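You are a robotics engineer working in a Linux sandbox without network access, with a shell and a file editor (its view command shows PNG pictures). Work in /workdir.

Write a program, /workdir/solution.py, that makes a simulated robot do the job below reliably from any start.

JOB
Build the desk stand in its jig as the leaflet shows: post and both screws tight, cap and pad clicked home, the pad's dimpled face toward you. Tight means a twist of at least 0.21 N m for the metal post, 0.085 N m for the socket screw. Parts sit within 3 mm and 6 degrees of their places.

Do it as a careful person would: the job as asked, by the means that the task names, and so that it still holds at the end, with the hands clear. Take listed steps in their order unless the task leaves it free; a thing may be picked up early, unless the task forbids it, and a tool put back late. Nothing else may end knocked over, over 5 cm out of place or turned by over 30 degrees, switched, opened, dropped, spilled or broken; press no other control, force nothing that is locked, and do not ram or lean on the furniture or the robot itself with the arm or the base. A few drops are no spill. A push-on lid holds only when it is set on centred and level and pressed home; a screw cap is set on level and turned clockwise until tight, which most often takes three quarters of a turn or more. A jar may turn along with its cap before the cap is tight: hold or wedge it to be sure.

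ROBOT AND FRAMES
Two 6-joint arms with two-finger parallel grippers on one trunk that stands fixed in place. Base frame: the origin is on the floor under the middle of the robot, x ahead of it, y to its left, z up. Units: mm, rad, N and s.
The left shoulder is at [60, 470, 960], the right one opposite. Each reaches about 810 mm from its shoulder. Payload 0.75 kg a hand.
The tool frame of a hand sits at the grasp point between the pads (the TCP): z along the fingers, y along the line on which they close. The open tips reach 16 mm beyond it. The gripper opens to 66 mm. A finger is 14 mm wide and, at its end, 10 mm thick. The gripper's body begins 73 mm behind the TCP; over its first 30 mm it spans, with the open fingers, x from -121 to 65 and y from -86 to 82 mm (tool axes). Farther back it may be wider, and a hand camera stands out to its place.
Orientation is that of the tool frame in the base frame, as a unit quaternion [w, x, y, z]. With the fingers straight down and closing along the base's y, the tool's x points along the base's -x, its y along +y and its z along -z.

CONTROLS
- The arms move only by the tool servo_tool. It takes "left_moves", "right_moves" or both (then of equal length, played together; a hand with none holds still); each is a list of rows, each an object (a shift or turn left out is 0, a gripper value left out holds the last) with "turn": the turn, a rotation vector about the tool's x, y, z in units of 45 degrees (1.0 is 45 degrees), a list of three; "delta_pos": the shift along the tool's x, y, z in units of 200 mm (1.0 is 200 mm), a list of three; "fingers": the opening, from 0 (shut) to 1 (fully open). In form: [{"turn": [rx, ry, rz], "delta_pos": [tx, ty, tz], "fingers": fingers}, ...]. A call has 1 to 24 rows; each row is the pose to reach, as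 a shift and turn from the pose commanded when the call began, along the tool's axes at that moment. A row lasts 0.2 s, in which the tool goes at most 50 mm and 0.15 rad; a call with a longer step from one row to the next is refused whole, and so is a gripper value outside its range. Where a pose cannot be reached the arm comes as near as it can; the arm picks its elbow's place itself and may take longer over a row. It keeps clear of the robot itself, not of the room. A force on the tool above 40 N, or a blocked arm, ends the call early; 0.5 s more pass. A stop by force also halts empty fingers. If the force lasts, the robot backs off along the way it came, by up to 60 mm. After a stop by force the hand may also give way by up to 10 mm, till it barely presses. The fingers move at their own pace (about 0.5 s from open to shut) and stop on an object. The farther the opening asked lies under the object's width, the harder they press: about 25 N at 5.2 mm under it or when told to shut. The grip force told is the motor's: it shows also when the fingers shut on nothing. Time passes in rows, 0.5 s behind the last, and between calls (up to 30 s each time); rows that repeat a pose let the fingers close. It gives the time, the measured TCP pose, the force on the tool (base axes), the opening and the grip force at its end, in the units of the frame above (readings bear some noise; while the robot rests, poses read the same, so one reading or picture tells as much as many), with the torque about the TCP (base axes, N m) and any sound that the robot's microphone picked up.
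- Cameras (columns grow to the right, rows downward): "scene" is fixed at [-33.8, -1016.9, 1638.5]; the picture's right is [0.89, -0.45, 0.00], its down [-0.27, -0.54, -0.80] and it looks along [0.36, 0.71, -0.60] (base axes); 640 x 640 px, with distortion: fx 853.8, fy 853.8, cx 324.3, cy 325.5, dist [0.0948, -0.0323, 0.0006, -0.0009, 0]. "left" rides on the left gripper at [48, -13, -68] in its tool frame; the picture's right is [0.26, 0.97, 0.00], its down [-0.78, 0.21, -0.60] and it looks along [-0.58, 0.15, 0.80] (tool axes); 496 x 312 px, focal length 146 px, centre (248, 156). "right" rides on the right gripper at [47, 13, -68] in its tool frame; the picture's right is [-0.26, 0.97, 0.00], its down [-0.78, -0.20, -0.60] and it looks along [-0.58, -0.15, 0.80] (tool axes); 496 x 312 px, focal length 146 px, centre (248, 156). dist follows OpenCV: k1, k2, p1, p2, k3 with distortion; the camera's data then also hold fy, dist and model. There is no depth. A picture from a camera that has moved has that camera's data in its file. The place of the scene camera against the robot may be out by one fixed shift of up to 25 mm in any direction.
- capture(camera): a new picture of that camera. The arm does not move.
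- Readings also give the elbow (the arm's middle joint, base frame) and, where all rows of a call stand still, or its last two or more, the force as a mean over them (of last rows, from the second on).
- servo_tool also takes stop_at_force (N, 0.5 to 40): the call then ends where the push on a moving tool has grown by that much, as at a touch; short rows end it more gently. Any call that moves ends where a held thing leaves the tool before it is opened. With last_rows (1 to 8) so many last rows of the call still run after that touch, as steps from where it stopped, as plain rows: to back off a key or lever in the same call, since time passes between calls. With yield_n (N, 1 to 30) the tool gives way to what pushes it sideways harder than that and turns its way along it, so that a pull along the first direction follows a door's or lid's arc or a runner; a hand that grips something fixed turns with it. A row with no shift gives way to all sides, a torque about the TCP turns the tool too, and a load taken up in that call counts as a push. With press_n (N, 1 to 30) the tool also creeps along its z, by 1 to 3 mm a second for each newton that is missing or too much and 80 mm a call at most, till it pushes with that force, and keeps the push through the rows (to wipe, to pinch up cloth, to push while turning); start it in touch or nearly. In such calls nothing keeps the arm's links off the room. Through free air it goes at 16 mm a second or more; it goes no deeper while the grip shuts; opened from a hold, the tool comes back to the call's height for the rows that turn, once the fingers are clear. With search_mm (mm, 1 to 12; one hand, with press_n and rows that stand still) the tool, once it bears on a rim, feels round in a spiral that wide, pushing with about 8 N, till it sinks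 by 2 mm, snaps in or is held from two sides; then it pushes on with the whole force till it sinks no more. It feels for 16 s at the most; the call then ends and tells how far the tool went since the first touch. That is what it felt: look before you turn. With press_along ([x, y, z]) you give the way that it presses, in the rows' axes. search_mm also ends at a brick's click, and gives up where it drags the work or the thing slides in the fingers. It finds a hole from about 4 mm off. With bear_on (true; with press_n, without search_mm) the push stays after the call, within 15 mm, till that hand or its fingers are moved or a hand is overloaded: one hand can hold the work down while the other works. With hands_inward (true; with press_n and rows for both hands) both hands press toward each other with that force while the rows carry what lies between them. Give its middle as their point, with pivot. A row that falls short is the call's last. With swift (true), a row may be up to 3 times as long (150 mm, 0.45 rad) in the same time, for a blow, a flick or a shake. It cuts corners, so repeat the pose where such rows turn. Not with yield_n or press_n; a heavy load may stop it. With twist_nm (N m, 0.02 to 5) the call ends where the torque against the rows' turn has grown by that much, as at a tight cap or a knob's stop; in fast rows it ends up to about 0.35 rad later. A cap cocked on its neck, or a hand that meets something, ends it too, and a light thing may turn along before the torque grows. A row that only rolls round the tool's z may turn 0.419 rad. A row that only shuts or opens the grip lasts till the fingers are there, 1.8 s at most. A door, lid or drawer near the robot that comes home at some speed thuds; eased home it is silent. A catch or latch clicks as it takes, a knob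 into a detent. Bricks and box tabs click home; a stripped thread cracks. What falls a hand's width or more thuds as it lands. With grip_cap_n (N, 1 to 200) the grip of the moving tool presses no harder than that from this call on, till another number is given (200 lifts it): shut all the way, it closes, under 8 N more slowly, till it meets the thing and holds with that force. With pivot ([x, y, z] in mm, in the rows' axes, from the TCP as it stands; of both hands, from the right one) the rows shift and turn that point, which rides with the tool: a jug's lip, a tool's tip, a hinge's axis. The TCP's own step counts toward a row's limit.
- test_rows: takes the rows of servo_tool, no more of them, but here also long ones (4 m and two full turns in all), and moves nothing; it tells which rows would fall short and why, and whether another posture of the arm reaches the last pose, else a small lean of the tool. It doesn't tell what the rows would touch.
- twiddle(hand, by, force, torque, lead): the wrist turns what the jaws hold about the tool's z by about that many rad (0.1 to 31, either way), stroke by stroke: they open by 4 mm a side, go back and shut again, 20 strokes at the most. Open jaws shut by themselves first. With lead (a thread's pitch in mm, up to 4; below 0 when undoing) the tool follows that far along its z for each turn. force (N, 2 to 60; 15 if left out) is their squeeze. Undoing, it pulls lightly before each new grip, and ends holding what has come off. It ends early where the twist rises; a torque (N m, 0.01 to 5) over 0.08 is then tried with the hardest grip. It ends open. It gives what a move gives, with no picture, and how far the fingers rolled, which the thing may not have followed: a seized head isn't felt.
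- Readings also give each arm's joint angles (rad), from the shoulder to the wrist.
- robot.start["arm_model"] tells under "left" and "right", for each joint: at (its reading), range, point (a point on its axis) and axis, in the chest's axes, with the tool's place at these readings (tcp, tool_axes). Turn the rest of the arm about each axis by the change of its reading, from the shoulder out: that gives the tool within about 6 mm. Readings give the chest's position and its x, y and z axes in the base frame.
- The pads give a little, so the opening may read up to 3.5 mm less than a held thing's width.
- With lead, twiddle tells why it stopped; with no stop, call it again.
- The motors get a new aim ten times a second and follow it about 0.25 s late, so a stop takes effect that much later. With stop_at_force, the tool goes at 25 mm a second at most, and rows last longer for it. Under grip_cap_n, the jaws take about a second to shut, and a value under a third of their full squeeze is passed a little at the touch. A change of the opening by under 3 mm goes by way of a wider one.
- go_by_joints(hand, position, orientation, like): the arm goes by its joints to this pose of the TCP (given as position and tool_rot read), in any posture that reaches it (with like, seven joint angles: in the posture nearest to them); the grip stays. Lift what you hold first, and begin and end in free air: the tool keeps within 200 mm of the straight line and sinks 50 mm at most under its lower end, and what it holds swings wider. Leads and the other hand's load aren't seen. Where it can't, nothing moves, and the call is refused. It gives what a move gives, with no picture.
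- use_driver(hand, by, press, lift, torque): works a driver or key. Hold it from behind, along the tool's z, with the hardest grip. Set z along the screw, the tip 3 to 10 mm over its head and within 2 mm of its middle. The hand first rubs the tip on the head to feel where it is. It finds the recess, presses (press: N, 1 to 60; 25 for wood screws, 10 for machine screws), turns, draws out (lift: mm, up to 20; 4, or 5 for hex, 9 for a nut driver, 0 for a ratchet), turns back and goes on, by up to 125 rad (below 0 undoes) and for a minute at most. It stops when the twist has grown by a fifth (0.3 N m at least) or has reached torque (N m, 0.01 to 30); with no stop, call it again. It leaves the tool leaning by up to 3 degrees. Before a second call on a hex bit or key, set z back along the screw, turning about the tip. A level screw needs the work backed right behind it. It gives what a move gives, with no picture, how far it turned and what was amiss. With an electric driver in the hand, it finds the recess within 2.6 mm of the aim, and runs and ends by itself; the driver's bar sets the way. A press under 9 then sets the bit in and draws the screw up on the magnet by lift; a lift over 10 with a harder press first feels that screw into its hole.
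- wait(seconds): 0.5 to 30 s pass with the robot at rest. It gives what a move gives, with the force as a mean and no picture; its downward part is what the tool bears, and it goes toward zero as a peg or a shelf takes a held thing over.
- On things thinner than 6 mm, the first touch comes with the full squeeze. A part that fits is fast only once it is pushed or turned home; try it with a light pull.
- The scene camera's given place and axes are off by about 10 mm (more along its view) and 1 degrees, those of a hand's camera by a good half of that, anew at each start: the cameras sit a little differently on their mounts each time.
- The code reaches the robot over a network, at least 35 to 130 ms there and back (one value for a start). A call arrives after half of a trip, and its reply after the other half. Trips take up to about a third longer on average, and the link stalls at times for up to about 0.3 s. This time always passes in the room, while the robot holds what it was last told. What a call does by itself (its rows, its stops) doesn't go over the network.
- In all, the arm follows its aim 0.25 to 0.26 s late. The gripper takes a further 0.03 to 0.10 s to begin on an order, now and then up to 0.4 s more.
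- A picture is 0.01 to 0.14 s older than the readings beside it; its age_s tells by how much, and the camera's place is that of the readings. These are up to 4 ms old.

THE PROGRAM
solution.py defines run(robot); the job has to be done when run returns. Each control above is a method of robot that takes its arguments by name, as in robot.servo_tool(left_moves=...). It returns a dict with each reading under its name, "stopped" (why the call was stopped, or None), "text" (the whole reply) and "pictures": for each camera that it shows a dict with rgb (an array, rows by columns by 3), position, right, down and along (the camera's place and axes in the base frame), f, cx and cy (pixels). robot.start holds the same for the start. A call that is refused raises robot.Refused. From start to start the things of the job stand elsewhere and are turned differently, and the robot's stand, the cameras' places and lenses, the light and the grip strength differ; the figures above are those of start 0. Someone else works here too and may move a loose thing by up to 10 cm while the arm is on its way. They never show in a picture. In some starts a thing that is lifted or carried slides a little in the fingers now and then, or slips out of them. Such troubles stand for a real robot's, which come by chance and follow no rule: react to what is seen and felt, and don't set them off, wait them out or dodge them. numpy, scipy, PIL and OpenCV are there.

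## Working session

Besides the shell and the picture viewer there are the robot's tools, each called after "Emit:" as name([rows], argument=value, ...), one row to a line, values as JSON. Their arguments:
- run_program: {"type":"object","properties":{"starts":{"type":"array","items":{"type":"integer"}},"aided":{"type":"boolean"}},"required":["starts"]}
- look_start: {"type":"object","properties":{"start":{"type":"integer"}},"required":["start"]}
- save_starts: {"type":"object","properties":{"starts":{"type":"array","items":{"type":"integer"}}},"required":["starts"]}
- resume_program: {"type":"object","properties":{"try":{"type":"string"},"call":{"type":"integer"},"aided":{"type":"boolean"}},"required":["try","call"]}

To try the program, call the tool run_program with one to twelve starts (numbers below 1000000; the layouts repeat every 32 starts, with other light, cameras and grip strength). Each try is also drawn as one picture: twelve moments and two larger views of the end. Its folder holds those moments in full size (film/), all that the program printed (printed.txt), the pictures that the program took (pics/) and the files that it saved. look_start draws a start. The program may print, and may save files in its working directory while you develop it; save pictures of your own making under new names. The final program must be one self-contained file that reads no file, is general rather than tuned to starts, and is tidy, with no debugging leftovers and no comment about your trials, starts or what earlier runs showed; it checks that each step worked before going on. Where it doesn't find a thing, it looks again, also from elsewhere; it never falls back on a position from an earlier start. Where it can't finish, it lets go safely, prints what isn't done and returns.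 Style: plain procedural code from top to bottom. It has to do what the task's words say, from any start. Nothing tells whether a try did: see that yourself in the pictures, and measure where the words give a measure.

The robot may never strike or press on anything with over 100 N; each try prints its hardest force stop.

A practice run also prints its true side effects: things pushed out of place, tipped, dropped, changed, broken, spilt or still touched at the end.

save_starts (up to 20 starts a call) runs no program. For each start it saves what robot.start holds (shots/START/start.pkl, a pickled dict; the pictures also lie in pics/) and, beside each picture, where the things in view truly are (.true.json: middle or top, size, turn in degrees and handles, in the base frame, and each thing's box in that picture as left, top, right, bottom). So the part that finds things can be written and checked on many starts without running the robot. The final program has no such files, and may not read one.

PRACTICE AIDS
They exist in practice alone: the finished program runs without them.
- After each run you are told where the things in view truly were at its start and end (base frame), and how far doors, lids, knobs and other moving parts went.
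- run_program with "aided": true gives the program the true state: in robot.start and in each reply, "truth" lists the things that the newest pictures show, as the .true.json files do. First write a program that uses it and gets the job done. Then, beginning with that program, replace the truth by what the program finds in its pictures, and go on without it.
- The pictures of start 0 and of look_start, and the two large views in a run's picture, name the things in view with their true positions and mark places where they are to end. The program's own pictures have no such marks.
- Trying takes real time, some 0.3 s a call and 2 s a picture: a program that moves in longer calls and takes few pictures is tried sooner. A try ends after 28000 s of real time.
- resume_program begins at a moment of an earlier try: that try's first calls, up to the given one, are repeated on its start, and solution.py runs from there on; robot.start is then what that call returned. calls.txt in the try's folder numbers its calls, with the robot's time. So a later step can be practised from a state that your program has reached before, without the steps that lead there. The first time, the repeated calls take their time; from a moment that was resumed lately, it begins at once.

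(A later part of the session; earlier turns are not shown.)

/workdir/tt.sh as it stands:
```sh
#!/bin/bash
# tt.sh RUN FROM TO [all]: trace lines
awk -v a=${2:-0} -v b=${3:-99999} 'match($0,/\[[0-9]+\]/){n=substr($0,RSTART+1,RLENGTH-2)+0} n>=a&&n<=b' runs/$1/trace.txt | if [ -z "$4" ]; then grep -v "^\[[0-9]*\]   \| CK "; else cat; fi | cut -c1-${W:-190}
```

Emit:
run_program(starts=[22,23,24,25,26,27,28,29,30,31], aided=true)

```text
start 22: the program ran to its end; ended at 1446 s after 1121 calls; force stops 0; side effects: none; picture: runs/042_start22/film.png
truly, at the start (base frame, mm): foot plate middle [388.0, 115.0, 776.0], turned -72.0 degrees; steel weight middle [524.0, 225.0, 769.0], turned -87.0 degrees; steel weight middle [529.0, 130.0, 769.0], turned -87.0 degrees; base dome middle [389.0, 269.0, 766.0], turned 102.0 degrees; grip sleeve middle [726.0, 273.0, 790.0], turned -154.0 degrees; arm collar middle [352.0, -310.0, 765.0], turned 18.0 degrees; swivel arm middle [446.0, -345.0, 766.0], turned 98.0 degrees; pad holder middle [349.0, -440.0, 766.0], turned -124.0 degrees; nylon washer middle [573.0, 44.0, 767.0], turned -85.0 degrees; brass cup washer middle [582.0, -42.0, 769.0], turned -85.0 degrees; nylon washer middle [577.0, 1.0, 767.0], turned -85.0 degrees; brass cup washer middle [586.0, -84.0, 769.0], turned -85.0 degrees; metal post middle [487.0, 317.0, 805.0], turned -72.0 degrees; post cap middle [519.0, -257.0, 757.0], turned -17.0 degrees; sample charging pad middle [592.0, -397.0, 820.0], turned -93.0 degrees; socket screw middle [498.0, -110.0, 759.0], turned -168.0 degrees
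truly, at the end (base frame, mm): foot plate middle [410.0, -45.0, 784.0], turned -90.0 degrees; base dome middle [416.0, -45.0, 778.0], turned 74.0 degrees; grip sleeve middle [415.0, -45.0, 835.0], turned 159.0 degrees; pad holder middle [349.0, -440.0, 766.0], turned -124.0 degrees; nylon washer middle [534.0, 82.0, 751.0], turned 112.0 degrees; brass cup washer middle [585.0, -84.0, 769.0], turned -84.0 degrees; sample charging pad middle [592.0, -397.0, 820.0], turned -93.0 degrees; socket screw middle [498.0, -110.0, 759.0], turned -168.0 degrees; socket screw middle [513.0, -156.0, 759.0], turned 27.0 degrees; weight board middle [526.0, 178.0, 761.0], turned -87.0 degrees; fastener board middle [582.0, -61.0, 761.0], turned -84.0 degrees; leaflet middle [744.0, -110.0, 883.0], turned -90.0 degrees; bottom shell middle [385.0, -609.0, 771.0], turned 0.0 degrees; bottom shell middle [485.0, -609.0, 771.0], turned 0.0 degrees; hex key middle [530.0, -377.0, 770.0], turned -93.0 degrees; shell board middle [485.0, -602.0, 758.0], turned -90.0 degrees
[996] Trouble: the nylon2 slipped out
[1025] Trouble: the fingers missed the nylon2
[1121] Trouble: no grip reaches the nylon2
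[1121] Trouble: no grip reaches the nylon2
enough troubles 1121 11

start 23: the program ran to its end; ended at 1665 s after 1317 calls; force stops 0; side effects: ds screw1 is still touched; picture: runs/042_start23/film.png
truly, at the start (base frame, mm): foot plate middle [383.0, 204.0, 776.0], turned -74.0 degrees; steel weight middle [527.0, 328.0, 769.0], turned -102.0 degrees; steel weight middle [507.0, 235.0, 769.0], turned -102.0 degrees; base dome middle [377.0, 366.0, 766.0], turned 5.0 degrees; grip sleeve middle [687.0, 262.0, 790.0], turned -112.0 degrees; arm collar middle [475.0, -145.0, 765.0], turned 41.0 degrees; swivel arm middle [389.0, -267.0, 766.0], turned -74.0 degrees; pad holder middle [374.0, -405.0, 766.0], turned -148.0 degrees; nylon washer middle [520.0, 155.0, 767.0], turned -90.0 degrees; brass cup washer middle [520.0, 69.0, 769.0], turned -90.0 degrees; nylon washer middle [520.0, 112.0, 767.0], turned -90.0 degrees; brass cup washer middle [520.0, 26.0, 769.0], turned -90.0 degrees; metal post middle [670.0, 385.0, 805.0], turned 16.0 degrees; post cap middle [288.0, -266.0, 757.0], turned -175.0 degrees; sample charging pad middle [550.0, -295.0, 820.0], turned -90.0 degrees; socket screw middle [307.0, -178.0, 759.0], turned -162.0 degrees
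truly, at the end (base frame, mm): foot plate middle [359.0, 55.0, 784.0], turned -89.0 degrees; steel weight middle [365.0, 55.0, 765.0], turned -135.0 degrees; steel weight middle [365.0, 55.0, 771.0], turned -117.0 degrees; base dome middle [323.0, 142.0, 772.0], turned 31.0 degrees; grip sleeve middle [365.0, 55.0, 814.0], turned -142.0 degrees; arm collar middle [364.0, 35.0, 892.0], turned -91.0 degrees; swivel arm middle [364.0, -39.0, 908.0], turned -89.0 degrees; pad holder middle [374.0, -405.0, 766.0], turned -148.0 degrees; brass cup washer middle [363.0, 5.0, 908.0], turned -67.0 degrees; nylon washer middle [364.0, -83.0, 907.0], turned -129.0 degrees; brass cup washer middle [519.0, 27.0, 769.0], turned -89.0 degrees; metal post middle [365.0, 55.0, 850.0], turned -29.0 degrees; post cap middle [365.0, 55.0, 906.0], turned 70.0 degrees; sample charging pad middle [550.0, -295.0, 820.0], turned -90.0 degrees; socket screw middle [364.0, 6.0, 908.0], turned 103.0 degrees; socket screw middle [545.0, -151.0, 759.0], turned -132.0 degrees
[79] Trouble: the foot slipped out
[327] Trouble: the dome slipped out
[1222] Trouble: the fingers missed the screw1
[1317] Trouble: the fingers missed the screw1
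enough troubles 1317 12

start 24: the program ran to its end; ended at 2077 s after 1666 calls; force stops 0; side effects: none; picture: runs/042_start24/film.png
truly, at the start (base frame, mm): foot plate middle [414.0, 147.0, 776.0], turned -48.0 degrees; steel weight middle [542.0, 245.0, 769.0], turned -92.0 degrees; steel weight middle [539.0, 150.0, 769.0], turned -92.0 degrees; base dome middle [406.0, 279.0, 766.0], turned 0.0 degrees; grip sleeve middle [686.0, 278.0, 790.0], turned 99.0 degrees; arm collar middle [371.0, -261.0, 765.0], turned 167.0 degrees; swivel arm middle [400.0, -361.0, 766.0], turned -129.0 degrees; pad holder middle [567.0, -294.0, 766.0], turned 84.0 degrees; nylon washer middle [571.0, 32.0, 767.0], turned -92.0 degrees; brass cup washer middle [569.0, -54.0, 769.0], turned -92.0 degrees; nylon washer middle [570.0, -11.0, 767.0], turned -92.0 degrees; brass cup washer middle [568.0, -97.0, 769.0], turned -92.0 degrees; metal post middle [707.0, 195.0, 805.0], turned 51.0 degrees; post cap middle [390.0, -469.0, 757.0], turned -103.0 degrees; sample charging pad middle [610.0, -438.0, 820.0], turned -89.0 degrees; socket screw middle [319.0, -162.0, 759.0], turned -38.0 degrees
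truly, at the end (base frame, mm): foot plate middle [409.0, -45.0, 784.0], turned -90.0 degrees; base dome middle [415.0, -45.0, 778.0], turned -31.0 degrees; grip sleeve middle [415.0, -45.0, 835.0], turned 54.0 degrees; arm collar middle [415.0, -65.0, 892.0], turned -91.0 degrees; swivel arm middle [415.0, -139.0, 908.0], turned -90.0 degrees; pad holder middle [415.0, -200.0, 924.0], turned -90.0 degrees; brass cup washer middle [414.0, -95.0, 908.0], turned -99.0 degrees; brass cup washer middle [415.0, -183.0, 925.0], turned 143.0 degrees; post cap middle [415.0, -45.0, 904.0], turned -51.0 degrees; sample charging pad middle [416.0, -217.0, 981.0], turned -90.0 degrees; socket screw middle [414.0, -95.0, 908.0], turned 150.0 degrees; socket screw middle [415.0, -183.0, 925.0], turned 127.0 degrees; bottom shell middle [385.0, -609.0, 771.0], turned 0.0 degrees; blue test lead middle [426.0, 470.0, 752.0]; green test lead middle [426.0, 382.0, 752.0]; purple test lead middle [426.0, 558.0, 752.0]
[1355] Trouble: the cup2 is not on its seat

start 25: the program ran to its end; ended at 746 s after 534 calls; force stops 0; side effects: ds weight1 is still touched; picture: runs/042_start25/film.png
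truly, at the start (base frame, mm): foot plate middle [306.0, 37.0, 776.0], turned -14.0 degrees; steel weight middle [453.0, 211.0, 769.0], turned -108.0 degrees; steel weight middle [423.0, 121.0, 769.0], turned -108.0 degrees; base dome middle [316.0, 227.0, 766.0], turned 91.0 degrees; grip sleeve middle [453.0, 17.0, 790.0], turned 85.0 degrees; arm collar middle [302.0, -321.0, 765.0], turned 120.0 degrees; swivel arm middle [522.0, -259.0, 766.0], turned 176.0 degrees; pad holder middle [306.0, -475.0, 766.0], turned -36.0 degrees; nylon washer middle [539.0, 20.0, 767.0], turned -89.0 degrees; brass cup washer middle [540.0, -66.0, 769.0], turned -89.0 degrees; nylon washer middle [539.0, -23.0, 767.0], turned -89.0 degrees; brass cup washer middle [541.0, -109.0, 769.0], turned -89.0 degrees; metal post middle [632.0, 240.0, 805.0], turned 169.0 degrees; post cap middle [314.0, -410.0, 757.0], turned -14.0 degrees; sample charging pad middle [521.0, -401.0, 820.0], turned -75.0 degrees; socket screw middle [390.0, -203.0, 767.0], turned -99.0 degrees
truly, at the end (base frame, mm): foot plate middle [359.0, -95.0, 784.0], turned -90.0 degrees; steel weight middle [365.0, -94.0, 836.0], turned 93.0 degrees; steel weight middle [422.0, 122.0, 769.0], turned -108.0 degrees; base dome middle [316.0, 227.0, 766.0], turned 91.0 degrees; grip sleeve middle [453.0, 17.0, 790.0], turned 85.0 degrees; arm collar middle [302.0, -321.0, 765.0], turned 120.0 degrees; swivel arm middle [522.0, -259.0, 766.0], turned 176.0 degrees; pad holder middle [306.0, -475.0, 766.0], turned -36.0 degrees; nylon washer middle [539.0, 20.0, 767.0], turned -89.0 degrees; brass cup washer middle [540.0, -66.0, 769.0], turned -89.0 degrees; nylon washer middle [539.0, -23.0, 767.0], turned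 -89.0 degrees; brass cup washer middle [541.0, -109.0, 769.0], turned -89.0 degrees; metal post middle [632.0, 240.0, 805.0], turned 169.0 degrees; post cap middle [314.0, -410.0, 757.0], turned -14.0 degrees; sample charging pad middle [521.0, -401.0, 820.0], turned -75.0 degrees; socket screw middle [275.0, 131.0, 759.0], turned 154.0 degrees
[233] Trouble: the weight1 did not go home
[348] Trouble: the weight1 did not go home
[460] Trouble: the weight1 did not go home
enough time 534 1

start 26: the program ran to its end; ended at 662 s after 510 calls; force stops 0; side effects: none; picture: runs/042_start26/film.png
truly, at the start (base frame, mm): foot plate middle [360.0, 90.0, 776.0], turned 95.0 degrees; steel weight middle [481.0, 191.0, 769.0], turned -89.0 degrees; steel weight middle [482.0, 96.0, 769.0], turned -89.0 degrees; base dome middle [366.0, 284.0, 766.0], turned 74.0 degrees; grip sleeve middle [745.0, 172.0, 790.0], turned -110.0 degrees; arm collar middle [334.0, -280.0, 765.0], turned 107.0 degrees; swivel arm middle [403.0, -362.0, 766.0], turned -93.0 degrees; pad holder middle [599.0, -235.0, 766.0], turned 76.0 degrees; nylon washer middle [570.0, 55.0, 767.0], turned -90.0 degrees; brass cup washer middle [570.0, -31.0, 769.0], turned -90.0 degrees; nylon washer middle [570.0, 12.0, 767.0], turned -90.0 degrees; brass cup washer middle [570.0, -74.0, 769.0], turned -90.0 degrees; metal post middle [630.0, 186.0, 805.0], turned -47.0 degrees; post cap middle [356.0, -490.0, 757.0], turned -91.0 degrees; sample charging pad middle [587.0, -392.0, 820.0], turned -86.0 degrees; socket screw middle [526.0, -249.0, 759.0], turned -12.0 degrees
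truly, at the end (base frame, mm): foot plate middle [409.0, -45.0, 784.0], turned -91.0 degrees; base dome middle [415.0, -46.0, 778.0], turned 44.0 degrees; grip sleeve middle [745.0, 172.0, 790.0], turned -110.0 degrees; arm collar middle [334.0, -280.0, 765.0], turned 107.0 degrees; swivel arm middle [403.0, -362.0, 766.0], turned -93.0 degrees; pad holder middle [599.0, -235.0, 766.0], turned 76.0 degrees; nylon washer middle [570.0, 55.0, 767.0], turned -90.0 degrees; brass cup washer middle [570.0, -31.0, 769.0], turned -90.0 degrees; nylon washer middle [570.0, 12.0, 767.0], turned -90.0 degrees; brass cup washer middle [570.0, -74.0, 769.0], turned -90.0 degrees; metal post middle [415.0, -46.0, 850.0], turned -91.0 degrees; post cap middle [356.0, -490.0, 757.0], turned -91.0 degrees; sample charging pad middle [587.0, -392.0, 820.0], turned -86.0 degrees; socket screw middle [526.0, -249.0, 759.0], turned -12.0 degrees; socket screw middle [335.0, -451.0, 759.0], turned 157.0 degrees; fastener board middle [570.0, -50.0, 761.0], turned -90.0 degrees
[510] Trouble: no grip reaches the sleeve
[510] Trouble: no grip reaches the sleeve
[510] Trouble: no grip reaches the sleeve
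[510] Trouble: no grip reaches the sleeve
enough troubles 510 5

start 27: the program ran to its end; ended at 1810 s after 1509 calls; force stops 0; side effects: none; picture: runs/042_start27/film.png
truly, at the start (base frame, mm): foot plate middle [333.0, 50.0, 776.0], turned -68.0 degrees; steel weight middle [465.0, 175.0, 769.0], turned -90.0 degrees; steel weight middle [465.0, 80.0, 769.0], turned -90.0 degrees; base dome middle [317.0, 218.0, 766.0], turned -171.0 degrees; grip sleeve middle [573.0, 87.0, 790.0], turned -140.0 degrees; arm collar middle [533.0, -292.0, 765.0], turned 178.0 degrees; swivel arm middle [388.0, -435.0, 766.0], turned -93.0 degrees; pad holder middle [324.0, -558.0, 766.0], turned -26.0 degrees; nylon washer middle [517.0, -8.0, 767.0], turned -91.0 degrees; brass cup washer middle [516.0, -94.0, 769.0], turned -91.0 degrees; nylon washer middle [516.0, -51.0, 767.0], turned -91.0 degrees; brass cup washer middle [515.0, -137.0, 769.0], turned -91.0 degrees; metal post middle [556.0, 205.0, 805.0], turned 86.0 degrees; post cap middle [304.0, -439.0, 757.0], turned 2.0 degrees; sample charging pad middle [528.0, -464.0, 820.0], turned -89.0 degrees; socket screw middle [411.0, -331.0, 759.0], turned 25.0 degrees
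truly, at the end (base frame, mm): foot plate middle [359.0, -95.0, 784.0], turned -90.0 degrees; base dome middle [366.0, -96.0, 778.0], turned 8.0 degrees; grip sleeve middle [365.0, -95.0, 835.0], turned -169.0 degrees; arm collar middle [365.0, -116.0, 892.0], turned -90.0 degrees; swivel arm middle [365.0, -190.0, 908.0], turned -90.0 degrees; pad holder middle [365.0, -251.0, 924.0], turned -90.0 degrees; brass cup washer middle [365.0, -145.0, 908.0], turned -90.0 degrees; brass cup washer middle [365.0, -234.0, 925.0], turned -60.0 degrees; post cap middle [365.0, -95.0, 905.0], turned 85.0 degrees; sample charging pad middle [365.0, -268.0, 981.0], turned -90.0 degrees; socket screw middle [365.0, -145.0, 908.0], turned 41.0 degrees; socket screw middle [365.0, -234.0, 925.0], turned -98.0 degrees; purple test lead middle [376.0, 508.0, 752.0]; blue test lead middle [376.0, 420.0, 752.0]; hex key middle [465.0, -448.0, 770.0], turned -89.0 degrees; bottom shell middle [335.0, -659.0, 771.0], turned 0.0 degrees

start 28: the program ran to its end; ended at 2336 s after 2047 calls; force stops 0; side effects: none; picture: runs/042_start28/film.png
truly, at the start (base frame, mm): foot plate middle [338.0, 48.0, 776.0], turned 16.0 degrees; steel weight middle [476.0, 179.0, 769.0], turned -101.0 degrees; steel weight middle [458.0, 86.0, 769.0], turned -101.0 degrees; base dome middle [338.0, 205.0, 766.0], turned -115.0 degrees; grip sleeve middle [606.0, 219.0, 790.0], turned 107.0 degrees; arm collar middle [319.0, -376.0, 765.0], turned -63.0 degrees; swivel arm middle [396.0, -410.0, 766.0], turned -93.0 degrees; nylon washer middle [487.0, -15.0, 767.0], turned -87.0 degrees; brass cup washer middle [491.0, -101.0, 769.0], turned -87.0 degrees; nylon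 washer middle [489.0, -58.0, 767.0], turned -87.0 degrees; brass cup washer middle [493.0, -144.0, 769.0], turned -87.0 degrees; metal post middle [617.0, 125.0, 805.0], turned -114.0 degrees; post cap middle [628.0, -495.0, 757.0], turned -124.0 degrees; sample charging pad middle [538.0, -399.0, 820.0], turned -100.0 degrees; socket screw middle [560.0, -245.0, 759.0], turned 15.0 degrees; socket screw middle [340.0, -60.0, 767.0], turned -84.0 degrees
truly, at the end (base frame, mm): foot plate middle [359.0, -95.0, 784.0], turned -90.0 degrees; base dome middle [365.0, -95.0, 778.0], turned 65.0 degrees; grip sleeve middle [366.0, -94.0, 835.0], turned 79.0 degrees; arm collar middle [365.0, -115.0, 892.0], turned -91.0 degrees; swivel arm middle [365.0, -188.0, 908.0], turned -89.0 degrees; pad holder middle [365.0, -249.0, 924.0], turned -90.0 degrees; brass cup washer middle [364.0, -144.0, 908.0], turned -145.0 degrees; brass cup washer middle [365.0, -233.0, 925.0], turned -77.0 degrees; post cap middle [366.0, -94.0, 904.0], turned -58.0 degrees; sample charging pad middle [486.0, -391.0, 777.0], turned -100.0 degrees; socket screw middle [364.0, -144.0, 908.0], turned -93.0 degrees; socket screw middle [365.0, -233.0, 925.0], turned -105.0 degrees; tool board middle [506.0, -394.0, 775.0], turned -100.0 degrees; fastener board middle [491.0, -121.0, 761.0], turned -87.0 degrees; purple test lead middle [376.0, 508.0, 752.0]; blue test lead middle [376.0, 420.0, 752.0]
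[1975] Trouble: the pad did not go home
enough time 2047 16

start 29: the program ran to its end; ended at 1484 s after 1334 calls; force stops 0; side effects: ds link is still touched; picture: runs/042_start29/film.png
truly, at the start (base frame, mm): foot plate middle [354.0, 167.0, 776.0], turned 102.0 degrees; steel weight middle [465.0, 275.0, 769.0], turned -90.0 degrees; steel weight middle [465.0, 180.0, 769.0], turned -90.0 degrees; base dome middle [332.0, 303.0, 766.0], turned -149.0 degrees; grip sleeve middle [648.0, 337.0, 790.0], turned -121.0 degrees; arm collar middle [453.0, -68.0, 765.0], turned -113.0 degrees; swivel arm middle [646.0, -427.0, 766.0], turned 71.0 degrees; pad holder middle [320.0, -247.0, 766.0], turned -179.0 degrees; nylon washer middle [535.0, 65.0, 767.0], turned -88.0 degrees; brass cup washer middle [538.0, -21.0, 769.0], turned -88.0 degrees; nylon washer middle [537.0, 22.0, 767.0], turned -88.0 degrees; brass cup washer middle [539.0, -64.0, 769.0], turned -88.0 degrees; metal post middle [534.0, 267.0, 805.0], turned 165.0 degrees; post cap middle [306.0, -429.0, 757.0], turned -18.0 degrees; sample charging pad middle [495.0, -353.0, 820.0], turned -124.0 degrees; socket screw middle [514.0, 121.0, 759.0], turned -31.0 degrees
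truly, at the end (base frame, mm): foot plate middle [359.0, 6.0, 784.0], turned -89.0 degrees; base dome middle [365.0, 6.0, 778.0], turned -164.0 degrees; grip sleeve middle [365.0, 6.0, 835.0], turned -168.0 degrees; arm collar middle [372.0, -14.0, 892.0], turned -69.0 degrees; swivel arm middle [365.0, -85.0, 915.0], turned -91.0 degrees; pad holder middle [320.0, -247.0, 766.0], turned -179.0 degrees; nylon washer middle [383.0, -41.0, 888.0], turned -88.0 degrees; brass cup washer middle [538.0, -21.0, 769.0], turned -88.0 degrees; nylon washer middle [537.0, 22.0, 767.0], turned -88.0 degrees; brass cup washer middle [539.0, -64.0, 769.0], turned -88.0 degrees; post cap middle [365.0, 5.0, 906.0], turned 44.0 degrees; sample charging pad middle [495.0, -353.0, 820.0], turned -124.0 degrees; socket screw middle [514.0, 121.0, 759.0], turned -31.0 degrees; socket screw middle [335.0, -362.0, 759.0], turned -58.0 degrees; fastener board middle [538.0, -40.0, 761.0], turned -88.0 degrees; hex key middle [452.0, -305.0, 770.0], turned -124.0 degrees
[559] Trouble: the collar did not go home
[1231] Trouble: the arm did not go home
enough time 1334 9

start 30: the program ran to its end; ended at 518 s after 370 calls; force stops 0; side effects: none; picture: runs/042_start30/film.png
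truly, at the start (base frame, mm): foot plate middle [396.0, 128.0, 776.0], turned 50.0 degrees; steel weight middle [515.0, 225.0, 769.0], turned -90.0 degrees; steel weight middle [515.0, 130.0, 769.0], turned -90.0 degrees; base dome middle [391.0, 301.0, 766.0], turned -178.0 degrees; grip sleeve middle [629.0, 277.0, 790.0], turned -164.0 degrees; arm collar middle [407.0, -370.0, 765.0], turned 45.0 degrees; swivel arm middle [545.0, -231.0, 766.0], turned 22.0 degrees; pad holder middle [748.0, -332.0, 766.0], turned 98.0 degrees; nylon washer middle [570.0, 55.0, 767.0], turned -90.0 degrees; brass cup washer middle [570.0, -31.0, 769.0], turned -90.0 degrees; nylon washer middle [570.0, 12.0, 767.0], turned -90.0 degrees; brass cup washer middle [570.0, -74.0, 769.0], turned -90.0 degrees; metal post middle [544.0, 304.0, 805.0], turned 124.0 degrees; post cap middle [343.0, -501.0, 757.0], turned 151.0 degrees; sample charging pad middle [598.0, -393.0, 820.0], turned -91.0 degrees; socket screw middle [481.0, 23.0, 759.0], turned 128.0 degrees
truly, at the end (base frame, mm): foot plate middle [409.0, -45.0, 784.0], turned -89.0 degrees; steel weight middle [513.0, 226.0, 769.0], turned -93.0 degrees; steel weight middle [515.0, 130.0, 769.0], turned -89.0 degrees; base dome middle [391.0, 301.0, 766.0], turned -178.0 degrees; grip sleeve middle [629.0, 277.0, 790.0], turned -164.0 degrees; arm collar middle [407.0, -370.0, 765.0], turned 45.0 degrees; swivel arm middle [545.0, -231.0, 766.0], turned 22.0 degrees; pad holder middle [748.0, -332.0, 766.0], turned 98.0 degrees; nylon washer middle [570.0, 55.0, 767.0], turned -90.0 degrees; brass cup washer middle [570.0, -31.0, 769.0], turned -90.0 degrees; nylon washer middle [570.0, 12.0, 767.0], turned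 -90.0 degrees; brass cup washer middle [570.0, -74.0, 769.0], turned -90.0 degrees; metal post middle [544.0, 304.0, 805.0], turned 124.0 degrees; post cap middle [343.0, -501.0, 757.0], turned 151.0 degrees; sample charging pad middle [598.0, -393.0, 820.0], turned -91.0 degrees; socket screw middle [481.0, 23.0, 759.0], turned 128.0 degrees
[74] Trouble: the foot slipped out
[228] Trouble: the weight1 did not go home
[345] Trouble: the weight1 did not go home
[370] Trouble: the weight1 slipped out
enough troubles 370 1

start 31: the program ran to its end; ended at 1577 s after 1006 calls; force stops 0; side effects: none; picture: runs/042_start31/film.png
truly, at the start (base frame, mm): foot plate middle [366.0, 198.0, 776.0], turned -90.0 degrees; steel weight middle [491.0, 271.0, 769.0], turned -91.0 degrees; steel weight middle [490.0, 176.0, 769.0], turned -91.0 degrees; base dome middle [359.0, 318.0, 766.0], turned 24.0 degrees; grip sleeve middle [534.0, 357.0, 790.0], turned 86.0 degrees; arm collar middle [319.0, -339.0, 765.0], turned 22.0 degrees; swivel arm middle [416.0, -280.0, 766.0], turned -92.0 degrees; pad holder middle [506.0, -205.0, 766.0], turned -87.0 degrees; nylon washer middle [527.0, 74.0, 767.0], turned -95.0 degrees; brass cup washer middle [519.0, -11.0, 769.0], turned -95.0 degrees; nylon washer middle [523.0, 31.0, 767.0], turned -95.0 degrees; brass cup washer middle [515.0, -54.0, 769.0], turned -95.0 degrees; metal post middle [602.0, 223.0, 805.0], turned 29.0 degrees; post cap middle [325.0, -443.0, 757.0], turned -40.0 degrees; sample charging pad middle [548.0, -355.0, 820.0], turned -93.0 degrees; socket screw middle [382.0, -60.0, 767.0], turned 105.0 degrees
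truly, at the end (base frame, mm): foot plate middle [360.0, 5.0, 784.0], turned -90.0 degrees; base dome middle [366.0, 5.0, 778.0], turned 26.0 degrees; grip sleeve middle [366.0, 5.0, 835.0], turned 41.0 degrees; arm collar middle [367.0, -16.0, 892.0], turned -86.0 degrees; swivel arm middle [367.0, -90.0, 908.0], turned -92.0 degrees; pad holder middle [506.0, -205.0, 766.0], turned -87.0 degrees; nylon washer middle [368.0, -45.0, 890.0], turned -113.0 degrees; brass cup washer middle [368.0, -45.0, 908.0], turned -104.0 degrees; nylon washer middle [518.0, 38.0, 767.0], turned -118.0 degrees; brass cup washer middle [515.0, -53.0, 769.0], turned -95.0 degrees; metal post middle [366.0, 5.0, 850.0], turned -51.0 degrees; post cap middle [366.0, 5.0, 905.0], turned 23.0 degrees; sample charging pad middle [548.0, -355.0, 820.0], turned -93.0 degrees; socket screw middle [288.0, -260.0, 759.0], turned 105.0 degrees; socket screw middle [616.0, -326.0, 759.0], turned -151.0 degrees; fastener board middle [517.0, -29.0, 761.0], turned -95.0 degrees
[898] Trouble: the nylon2 is not to be seen
enough time 1006 11
```

```bash
cd /workdir
./tt.sh 042_start25 75 240 all | cut -c1-170 | head -90
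```

```text
[77]   settle 2 (-0.5 0.2 -0.4) trim (-0.8 -1.0 0.9) stretch 551
[78] grasp screw2 right gap 8.8 F 32.7
[80]   look r board:0.16 screw2:0.63 in(-8.2 -0.0 25.7) lean(-0.2 -0.1) 
[80] pick screw2   gap 8.8 est[ 393 -200  786] err(0.6 2.3 0.0) tilt 0
[83]   look r screw2:0.51 in(-8.2 -0.1 25.5) lean(0.1 0.0) 
[90]   settle 2 (-0.9 0.1 -0.5) trim (-0.0 0.1 2.5) stretch 545
s6:2.5 s2:-0.0 [97]   look r screw2:0.76
[97] set_down screw2   est[275 135 750] err(-0.3 3.6 -0.0) tilt 0
[97] CK clear_jig 178 240
[97] PLAN foot right cost 1.5 tilt 6 w 15.6  
[100]   look r foot:0.70
[102]   look r foot:0.66
[102] approach foot True 0.66 est[306  47 750] err(-1.0 4.4 -0.0) tilt 0 yaw -14/-14
[104]   look r foot:0.58
[107]   settle 1 (0.1 0.5 1.1) trim (-0.1 -0.3 1.6) stretch 556
[108] grasp foot right gap 14.8 F 33.2
[110]   look r foot:0.58 in(6.0 0.1 33.6) lean(0.4 0.2) 
[110] pick foot   gap 14.8 est[307  46 774] err(-0.4 3.4 0.4) tilt 0 yaw -14/-14
[112]   look r foot:0.65 in(5.8 -0.0 34.0) lean(-0.6 0.1) (0.9 1.3 28.9)
[114]   look r foot:0.59 in(5.8 -0.0 34.2) lean(-0.1 0.1) (-0.1 2.3 13.9)
[114] bring foot  (-0.1 2.3 13.9) gap 14.8 est[365 -89 772] err(0.0 3.7 -0.1) tilt 0 yaw -90/-90
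[114] CK foot_hover 205 262
[120]   settle 2 (-0.1 -0.8 -0.4) trim (-0.3 -0.5 0.9) stretch 476
[121]   look r foot:0.58 in(5.7 -0.0 34.2) lean(-0.1 -0.0) (0.7 0.7 8.6)
[121] (-0.1 2.3 13.9) lined (0.7 0.7 8.6)
s6:4.8 s5:2.5 s2:1.3 [127] enter foot True (-0.7 0.5 -0.1) gap 14.8 est[364 -91 758] err(-0.6 4.0 -0.1) tilt 1 yaw -90/-90
s4:0.7 s3:0.1 [131] lower foot True (-0.2 0.8 -0.9) gap 14.8 est[365 -91 757] err(-0.1 4.3 -0.8) tilt 0 yaw -90/-90
[134]   look r foot:0.61
[134] shows_seated foot True 0.61 lie(-0.5 -0.1 -0.6 -0.1 -0.4 -0.2) est[365 -91 757] err(0.1 3.9 -0.6) tilt 0 yaw -90/-90
[134] let_go foot True  est[365 -91 757] err(0.1 3.9 -0.6) tilt 0 yaw -90/-90
[134] CK foot 224 279
[134] PLAN weight1 left cost 4.7 tilt 24 w 56  
[137]   look l weight1:0.48
[139]   look l weight1:0.47
[139] approach weight1 True 0.47 est[452 216 766] err(-1.2 4.7 0.1) tilt 0
[141]   look l weight1:0.50
[147]   settle 2 (0.8 -0.3 1.1) trim (-0.7 0.8 0.6) stretch 545
[148] grasp weight1 left gap 55.2 F 33.0
[150]   look l weight1:0.48 in(-0.6 0.0 17.0) lean(0.6 -0.5) 
[150] pick weight1   gap 55.2 est[454 213 795] err(-0.7 3.9 1.4) tilt 1
[153]   look l weight1:0.56 in(-0.6 0.1 17.6) lean(4.2 -2.6) (-4.0 1.1 68.6)
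[155]   look l weight1:0.50 in(-0.4 0.1 17.6) lean(1.8 -1.0) (1.0 1.9 56.3)
[157]   look l weight1:0.57 in(-0.4 0.1 17.6) lean(1.0 -0.6) (1.3 2.1 35.2)
[157] bring weight1  (1.3 2.1 35.2) gap 55.2 est[366 -89 796] err(0.4 2.7 2.3) tilt 5
[157] CK weight1_hover 263 308
[163]   settle 2 (-1.2 0.4 -1.9) trim (0.7 -0.9 3.6) stretch 541
[164]   look l weight1:0.51 in(-0.3 0.1 17.6) lean(0.6 -0.5) (-0.3 0.7 33.2)
[167]   settle 1 (0.2 -0.1 1.1) trim (0.5 -0.8 2.7) stretch 541
[168]   look l weight1:0.53 in(-0.3 0.1 17.7) lean(0.4 -0.5) (0.8 0.9 34.4)
[171]   settle 1 (-0.4 0.1 -1.2) trim (0.9 -0.9 3.7) stretch 542
[172]   look l weight1:0.56 in(-0.3 0.2 17.7) lean(0.5 -0.6) (0.4 0.9 33.2)
[172] (1.3 2.1 35.2) lined (0.4 0.9 33.2)
s6:2.4 s3:1.0 [177] (-0.8 -0.7 29.8) wiggle 4.2: 7.1 (-0.4 -0.9 22.7)
[177] enter weight1 True (-0.4 -0.9 22.7) gap 55.2 est[365 -92 784] err(0.9 1.6 2.7) tilt 5
[180] glide (0.4 -0.9 10.2)
s6:3.4 s4:2.7 s3:0.7 [187] (0.1 -1.3 3.4) wiggle 4.2: 0.1 (0.2 -3.3 3.3)
[188] (0.2 -3.3 3.3) wiggle 7.0: 0.4 (0.6 -3.9 2.9)
[189]   look l weight1:0.80 in(-0.7 0.2 17.4) lean(0.9 0.1) (0.4 -1.3 2.6)
[189] lower weight1 False (0.4 -1.3 2.6) gap 55.2 est[366 -93 764] err(0.8 3.0 1.5) tilt 3
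[191]   look l weight1:0.45 in(-0.4 0.2 17.5) lean(0.7 -1.3) (0.2 3.6 70.2)
[193]   look l weight1:0.42 in(-0.3 0.2 17.5) lean(0.2 -0.6) (1.7 2.6 54.4)
[195]   look l weight1:0.58 in(-0.5 0.2 17.5) lean(1.7 -1.3) (-0.4 1.6 35.4)
[195] bring weight1  (-0.4 1.6 35.4) gap 55.2 est[365 -90 796] err(0.9 2.6 1.3) tilt 3
[195] CK weight1_hover 310 352
[201]   settle 2 (0.9 -0.2 0.5) trim (-0.0 -0.7 2.9) stretch 538
[202]   look l weight1:0.57 in(-0.5 0.2 17.5) lean(0.9 -1.3) (2.0 0.6 35.9)
[205]   settle 1 (0.1 -0.3 0.5) trim (-0.1 -0.6 2.7) stretch 535
[206]   look l weight1:0.50 in(-0.5 0.2 17.5) lean(0.7 -0.9) (0.8 0.3 35.8)
[215]   settle 3 (0.3 0.1 0.3) trim (-0.0 -0.6 2.7) stretch 534
[216]   look l weight1:0.50 in(-0.6 0.2 17.5) lean(0.7 -1.1) (1.0 0.6 35.8)
[216] (-0.4 1.6 35.4) lined (1.0 0.6 35.8)
s6:4.4 s5:1.2 [221] (-0.6 -0.5 30.2) wiggle 4.2: 7.5 (-0.3 1.3 22.7)
[221] enter weight1 True (-0.3 1.3 22.7) gap 55.2 est[365 -91 784] err(0.9 1.3 2.5) tilt 4
[224] glide (0.3 -0.4 9.8)
s6:3.2 s4:2.3 s2:0.2 [231] (0.3 -0.9 4.1) wiggle 4.2: 0.4 (1.0 -2.6 3.7)
[232] (1.0 -2.6 3.7) wiggle 7.0: 0.2 (1.3 -3.9 3.5)
[233]   look l weight1:0.81 in(-1.4 0.2 17.1) lean(2.6 -0.9) (0.7 -1.5 2.9)
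[233] lower weight1 False (0.7 -1.5 2.9) gap 55.2 est[366 -94 764] err(1.0 2.4 1.8) tilt 3
[233] !! Trouble: the weight1 did not go home
[236]   look l weight1:0.50 in(-1.6 0.3 17.1) lean(-0.7 0.3) 
[240]   settle 1 (0.2 -0.7 -0.0) trim (-0.1 -0.2 2.7) stretch 580
```

```bash
cd /workdir && ./tt.sh 042_start30 55 175 all | cut -c1-170 | head -70
```

```text
[56]   look r 
[56] seen_close screw1 True [312. -50. 750.] 48 48 4 14 20 24 20 23 19 22 16 6 5 13 49  est[312 -49 750] err(-169.0 -72.0 -0.0) tilt 0
[59]   look l 
[61]   look l 
[61] seen_close screw2 True [486.  26. 750.] 54 54 25 16 10 13 20 22 20 18 19 15 17 27 54  est[486  26 750] err(5.1 2.9 -0.0) tilt 0
[61] CK survey 136 198
[61] CK clear_jig 136 198
[61] PLAN foot left cost 3.0 tilt 24 w 15.6  
[63]   look l foot:0.70
[65]   look l foot:0.65
[65] approach foot True 0.65 est[394 134 750] err(2.7 2.1 -0.0) tilt 0 yaw 50/50
[67]   look l foot:0.57
[70]   settle 1 (0.9 -0.5 -0.8) trim (-0.5 0.3 0.4) stretch 555
[71] grasp foot left gap 14.7 F 20.1
[73]   look l foot:0.66 in(-5.9 0.0 30.4) lean(0.3 0.1) 
[73] pick foot   gap 14.7 est[394 134 776] err(3.0 2.0 0.7) tilt 0 yaw 50/50
[74] order servo_tool RuntimeError('the foot slipped out') None
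[74] !! Trouble: the foot slipped out
[78]   look l 
[80]   look l 
[80] seen_close foot True [394. 134. 750.] 57 58  est[394 136 750] err(4.0 0.4 -0.0) tilt 0 yaw 55/68
[80] find_again foot   est[394 136 750] err(4.0 0.4 -0.0) tilt 0 yaw 55/68
[80] PLAN foot left cost 3.0 tilt 24 w 15.6  
[82]   look l foot:0.59
[84]   look l foot:0.65
[84] approach foot True 0.65 est[394 137 750] err(3.8 1.3 -0.0) tilt 0 yaw 69/68
[86]   look l foot:0.57
[89]   settle 1 (1.2 -0.1 -0.2) trim (-1.5 0.4 0.6) stretch 560
[90] grasp foot left gap 15.2 F 19.9
[92]   look l foot:0.65 in(-6.0 0.1 30.5) lean(0.8 -0.6) 
[92] pick foot   gap 15.2 est[395 137 777] err(3.2 0.3 1.3) tilt 0 yaw 69/68
[95]   look l foot:0.76 in(-6.0 0.1 30.7) lean(0.6 -0.7) (-1.2 0.2 27.4)
[97]   look l foot:0.74 in(-6.1 0.1 30.8) lean(-0.1 -0.3) (0.4 1.7 12.1)
[97] bring foot  (0.4 1.7 12.1) gap 15.2 est[420 -41 770] err(4.7 0.6 1.2) tilt 1 yaw -90/-90
[97] CK foot_hover 190 241
[103]   settle 2 (-0.5 -0.6 -0.4) trim (-0.1 -1.1 3.1) stretch 549
[104]   look l foot:0.72 in(-6.1 0.1 30.9) lean(0.1 -0.2) (1.3 0.5 8.7)
[107]   settle 1 (0.1 -0.3 0.3) trim (-0.2 -1.0 2.9) stretch 549
[108]   look l foot:0.72 in(-6.2 0.1 31.0) lean(0.1 -0.4) (1.5 0.7 9.1)
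[114]   settle 2 (0.0 -0.3 0.5) trim (-0.6 -0.8 2.3) stretch 550
[115]   look l foot:0.72 in(-6.2 0.1 31.0) lean(-0.2 -0.3) (1.6 0.7 9.8)
[115] (0.4 1.7 12.1) lined (1.6 0.7 9.8)
s6:4.0 s5:1.1 [120] (0.7 0.7 4.6) wiggle 4.2: 1.4 (1.9 -0.6 3.3)
s2:0.2 [123] (2.3 -1.1 3.0) wiggle 7.0: 3.6 (0.7 -2.7 -0.6)
[123] enter foot True (0.7 -2.7 -0.6) gap 15.2 est[420 -46 758] err(4.1 -1.0 -0.5) tilt 0 yaw -91/-89
s4:-0.0 s3:0.1 [127] lower foot True (0.9 -2.9 -0.7) gap 15.2 est[420 -46 757] err(4.3 -1.1 -0.6) tilt 0 yaw -91/-90
[130]   look l foot:0.60
[130] shows_seated foot True 0.60 lie(0.3 0.4 -0.5 -0.2 0.8 -0.8) est[420 -43 758] err(3.7 1.5 -0.4) tilt 0 yaw -90/-90
[130] let_go foot True  est[420 -43 758] err(3.7 1.5 -0.4) tilt 0 yaw -90/-90
[130] CK foot 227 274
[130] PLAN weight1 left cost 4.9 tilt 24 w 56  
[133]   look l weight1:0.55
[135]   look l weight1:0.52
[135] approach weight1 True 0.52 est[518 227 766] err(2.6 2.4 0.1) tilt 0
[137]   look l weight1:0.49
[143]   settle 2 (0.0 -0.4 -0.2) trim (-0.5 0.5 0.9) stretch 545
[144] grasp weight1 left gap 54.8 F 19.7
[146]   look l weight1:0.54 in(-1.0 0.1 15.9) lean(0.4 3.1) 
[146] pick weight1   gap 54.8 est[517 227 793] err(2.2 1.8 1.5) tilt 1
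[149]   look l weight1:0.46 in(-1.2 0.1 16.0) lean(0.7 -0.7) (0.1 1.7 69.7)
[151]   look l weight1:0.44 in(-1.2 0.1 16.0) lean(0.4 0.0) (3.0 1.7 55.4)
[153]   look l weight1:0.58 in(-1.2 0.2 16.1) lean(0.9 -1.4) (1.2 2.5 37.0)
[153] bring weight1  (1.2 2.5 37.0) gap 54.8 est[421 -41 798] err(4.7 1.5 0.2) tilt 2
[153] CK weight1_hover 263 304
[159]   settle 2 (-0.6 1.8 -2.6) trim (-0.5 -1.4 3.6) stretch 540
[160]   look l weight1:0.60 in(-1.2 0.2 16.1) lean(0.5 -1.5) (0.9 2.9 32.0)
[166]   settle 2 (-0.1 0.1 -0.5) trim (-0.2 -1.1 2.8) stretch 538
[167]   look l weight1:0.57 in(-1.2 0.2 16.0) lean(0.3 -1.4) (1.8 0.6 32.9)
[173]   settle 2 (-0.2 0.4 -0.4) trim (-0.8 -0.6 1.9) stretch 536
[174]   look l weight1:0.59 in(-1.1 0.2 16.0) lean(0.0 -0.8) (1.3 1.4 32.7)
```

```bash
cd /workdir && ./tt.sh 042_start30 175 380 | cut -c1-170 | head -60
```

```text
s6:3.6 s3:4.3 [178] enter weight1 True (-1.9 0.7 24.8) gap 54.8 est[418 -43 786] err(2.8 1.0 1.8) tilt 4
[181] glide (-1.6 -0.4 10.1)
s6:3.2 s4:1.7 [186] (-1.6 -0.1 5.1) wiggle 4.2: 0.2 (-0.9 -2.1 4.9)
[187] (-0.9 -2.1 4.9) wiggle 7.0: -0.1 (-0.4 -3.6 5.1)
[188] lower weight1 False (0.9 -0.5 5.1) gap 54.7 est[421 -44 766] err(5.5 1.9 0.1) tilt 3
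[194] bring weight1  (-0.6 3.0 33.4) gap 54.7 est[419 -40 794] err(4.6 2.5 1.3) tilt 5
[212] (-0.6 3.0 33.4) lined (2.1 0.5 33.7)
s6:6.4 s2:0.7 [216] enter weight1 True (-1.1 0.3 26.6) gap 54.7 est[418 -43 787] err(3.2 0.9 1.3) tilt 5
[219] glide (-1.2 -0.0 11.5)
s6:3.1 s4:2.2 s2:0.2 [226] (-0.9 0.4 6.0) wiggle 4.2: 0.3 (-0.7 -1.7 5.8)
[227] (-0.7 -1.7 5.8) wiggle 7.0: 0.2 (-0.6 -2.8 5.6)
[228] lower weight1 False (0.6 -0.6 5.9) gap 54.7 est[420 -44 767] err(5.1 2.0 2.7) tilt 5
[228] !! Trouble: the weight1 did not go home
s6:0.5 [240]   look l weight1:0.55
[240] set_down weight1   est[516 227 766] err(3.3 2.0 0.1) tilt 0
[240] PLAN weight1 left cost 4.8 tilt 24 w 56  
[244] approach weight1 True 0.51 est[516 227 766] err(3.1 2.1 0.1) tilt 0
[253] grasp weight1 left gap 54.6 F 19.9
[255] pick weight1   gap 54.6 est[517 227 793] err(3.5 1.9 1.4) tilt 0
[262] bring weight1  (1.1 2.5 36.4) gap 54.6 est[421 -41 797] err(4.5 1.9 2.2) tilt 2
[280] (1.1 2.5 36.4) lined (2.2 1.1 35.1)
s6:4.4 s5:3.3 s2:3.2 [286] enter weight1 True (-1.0 -0.1 24.3) gap 54.6 est[419 -43 785] err(4.5 -0.5 3.1) tilt 5
[289] glide (-0.6 -0.3 11.2)
s6:3.5 s4:2.5 s3:1.5 [296] (-0.7 -0.3 3.7) wiggle 4.2: 1.1 (0.3 -2.0 2.6)
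s3:-0.0 [299] (0.3 -1.9 2.6) wiggle 7.0: 0.5 (0.5 -3.3 2.1)
[300] lower weight1 False (0.8 -0.6 2.4) gap 54.6 est[420 -44 763] err(5.3 1.9 1.3) tilt 1
[306] bring weight1  (-0.4 4.2 33.3) gap 54.6 est[419 -40 794] err(4.3 1.5 2.2) tilt 4
[327] (-0.4 4.2 33.3) lined (2.6 1.0 34.4)
s6:3.5 s4:4.4 [331] enter weight1 True (-1.0 -0.5 26.5) gap 54.6 est[418 -44 787] err(3.5 -0.0 1.3) tilt 5
[334] glide (-0.8 -0.3 12.4)
s6:2.5 s3:2.6 s3:1.9 [341] (-1.3 -0.6 5.5) wiggle 4.2: 2.7 (-0.3 -1.6 2.8)
s5:0.1 [344] (-0.3 -1.8 2.7) wiggle 7.0: 0.5 (-0.5 -3.1 2.2)
[345] lower weight1 False (0.6 -0.7 2.6) gap 54.6 est[420 -44 764] err(5.1 1.7 1.5) tilt 4
[345] !! Trouble: the weight1 did not go home
s6:2.4 s2:0.1 [359]   look l weight1:0.60
[359] set_down weight1   est[517 228 766] err(3.7 1.1 0.1) tilt 0
[359] PLAN weight1 left cost 4.8 tilt 24 w 56  
[363] approach weight1 True 0.55 est[517 228 766] err(3.7 1.3 0.1) tilt 0
[369] grasp weight1 left gap 54.5 F 19.8
[370] order servo_tool RuntimeError('the weight1 slipped out') None
[370] !! Trouble: the weight1 slipped out
[370] !! ENOUGH troubles
```

```bash
cd /workdir && ./tt.sh 042_start23 60 130 | cut -c1-170 | head -24;  ./tt.sh 042_start23 285 420 all| cut -c1-170 | head -50
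```

```text
[62] seen_close screw2 True [ 544. -150.  750.] 68 67 29 28 29 21 15 26 27 28 25 26 10 20 68  est[ 544 -150  750] err(237.1 27.9 -0.0) tilt 0
[62] PLAN foot left cost 1.0 tilt 0 w 15.6  
[67] approach foot True 0.67 est[386 208 750] err(-2.4 2.0 -0.0) tilt 0 yaw -74/-74
[76] grasp foot left gap 14.8 F 32.2
[78] pick foot   gap 14.8 est[387 206 775] err(-1.8 1.2 0.8) tilt 0 yaw -75/-75
[79] order servo_tool RuntimeError('the foot slipped out') None
[79] !! Trouble: the foot slipped out
[96] seen_close foot False [388. 214. 750.] 3 1  
[100] seen_close foot False [488. 218. 756.] 11 8  
[105] seen_close foot False [344.  86. 758.] 12 8  
[285]   settle 3 (-0.5 0.4 -1.6) trim (-0.0 -0.2 3.0) stretch 524
[286]   look l weight2:0.54 in(3.9 0.0 17.5) lean(0.9 0.2) (-0.5 -0.9 27.3)
[292]   settle 2 (0.3 0.4 0.6) trim (-0.6 0.2 1.7) stretch 523
[293]   look l weight2:0.51 in(3.9 0.0 17.5) lean(0.8 0.5) (0.3 -0.6 28.0)
[293] (-0.1 -0.4 31.1) lined (0.3 -0.6 28.0)
s6:6.0 s2:0.4 s2:1.3 [299] enter weight2 True (-0.4 1.2 20.3) gap 54.3 est[365  57 788] err(-0.2 1.5 -0.1) tilt 1
[302] glide (0.4 0.9 8.2)
s6:4.9 s5:3.5 s4:0.3 [308] lower weight2 True (0.1 1.3 -0.4) gap 54.3 est[365  57 767] err(0.0 1.4 -0.9) tilt 0
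[311]   look l weight2:0.72
[311] shows_seated weight2 True 0.72 lie(-0.4 -0.1 -0.3 0.4 -0.2 -29.9) est[365  57 767] err(-0.2 0.5 -0.7) tilt 0
[311] let_go weight2 True  est[365  57 767] err(-0.2 0.5 -0.7) tilt 0
[311] CK weight2 490 500
[311] PLAN dome left cost 1.0 tilt 0 w 39  
[313]   look l dome:0.63
[315]   look l dome:0.59
[315] approach dome True 0.59 est[377 367 750] err(0.1 1.5 0.0) tilt 0
[317]   look l dome:0.53
[323]   settle 2 (0.5 -0.0 0.7) trim (-2.3 1.1 -0.9) stretch 338
[324] grasp dome left gap 37.2 F 31.7
[326]   look l dome:0.55 in(2.5 0.0 42.0) lean(-2.2 0.4) 
[326] pick dome   gap 37.2 est[380 367 776] err(1.7 1.1 -0.1) tilt 0
[327] order servo_tool RuntimeError('the dome slipped out') None
[327] !! Trouble: the dome slipped out
[328]   look l dome:0.52
[328] shows_seated dome True 0.52 lie(-0.3 -0.1 -1.4 0.2 2.4 59.5) est[365  56 760] err(41.7 -85.6 12.0) tilt 8
[328] CK dome 512 519
[328] PLAN post left cost 1.5 tilt 18 w 32  
[332]   look l post:0.47
[334]   look l post:0.41
[334] approach post True 0.41 est[671 386 750] err(0.8 0.5 -0.0) tilt 0
[336]   look l post:0.43
[336]   settle 0 (0.3 -0.3 0.9) trim (-2.3 1.1 -0.9) stretch 559
[337] grasp post left gap 30.7 F 31.8
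[339]   look l post:0.44 in(26.5 0.2 77.1) lean(1.0 0.0) 
[339] pick post   gap 30.7 est[669 385 773] err(-0.2 0.6 0.9) tilt 1
[341]   look l post:0.50 in(26.5 0.2 77.1) lean(0.8 0.1) (-1.2 -1.8 34.5)
[343]   look l post:0.52 in(26.2 0.2 77.2) lean(0.7 0.2) (-0.3 -0.4 18.9)
[343] bring post  (-0.3 -0.4 18.9) gap 30.7 est[365  56 818] err(-0.9 0.9 0.3) tilt 1
[343] CK post_hover 535 541
[349]   settle 2 (0.1 0.3 0.1) trim (-0.5 0.1 0.8) stretch 471
[350]   look l post:0.52 in(26.2 0.2 77.3) lean(0.5 -0.0) (0.3 -0.9 14.0)
[350] (-0.3 -0.4 18.9) lined (0.3 -0.9 14.0)
s6:6.0 s3:2.4 [354] enter post True (-0.7 1.0 5.7) gap 30.7 est[365  57 805] err(-0.5 1.2 0.0) tilt 1
s6:4.8 s5:0.2 [358] lower post True (-0.6 1.6 0.6) gap 30.7 est[365  58 800] err(-0.4 2.8 0.0) tilt 0
[361]   look l post:0.55
[361] shows_seated post True 0.55 lie(0.0 0.1 -0.0 0.5 -0.1 44.8) est[365  56 799] err(0.3 1.1 -0.7) tilt 0
[361] let_go post True  est[365  56 799] err(0.3 1.1 -0.7) tilt 0
[364]   look l post:0.71
[366]   look l post:0.67
[368]   look l post:0.52
```

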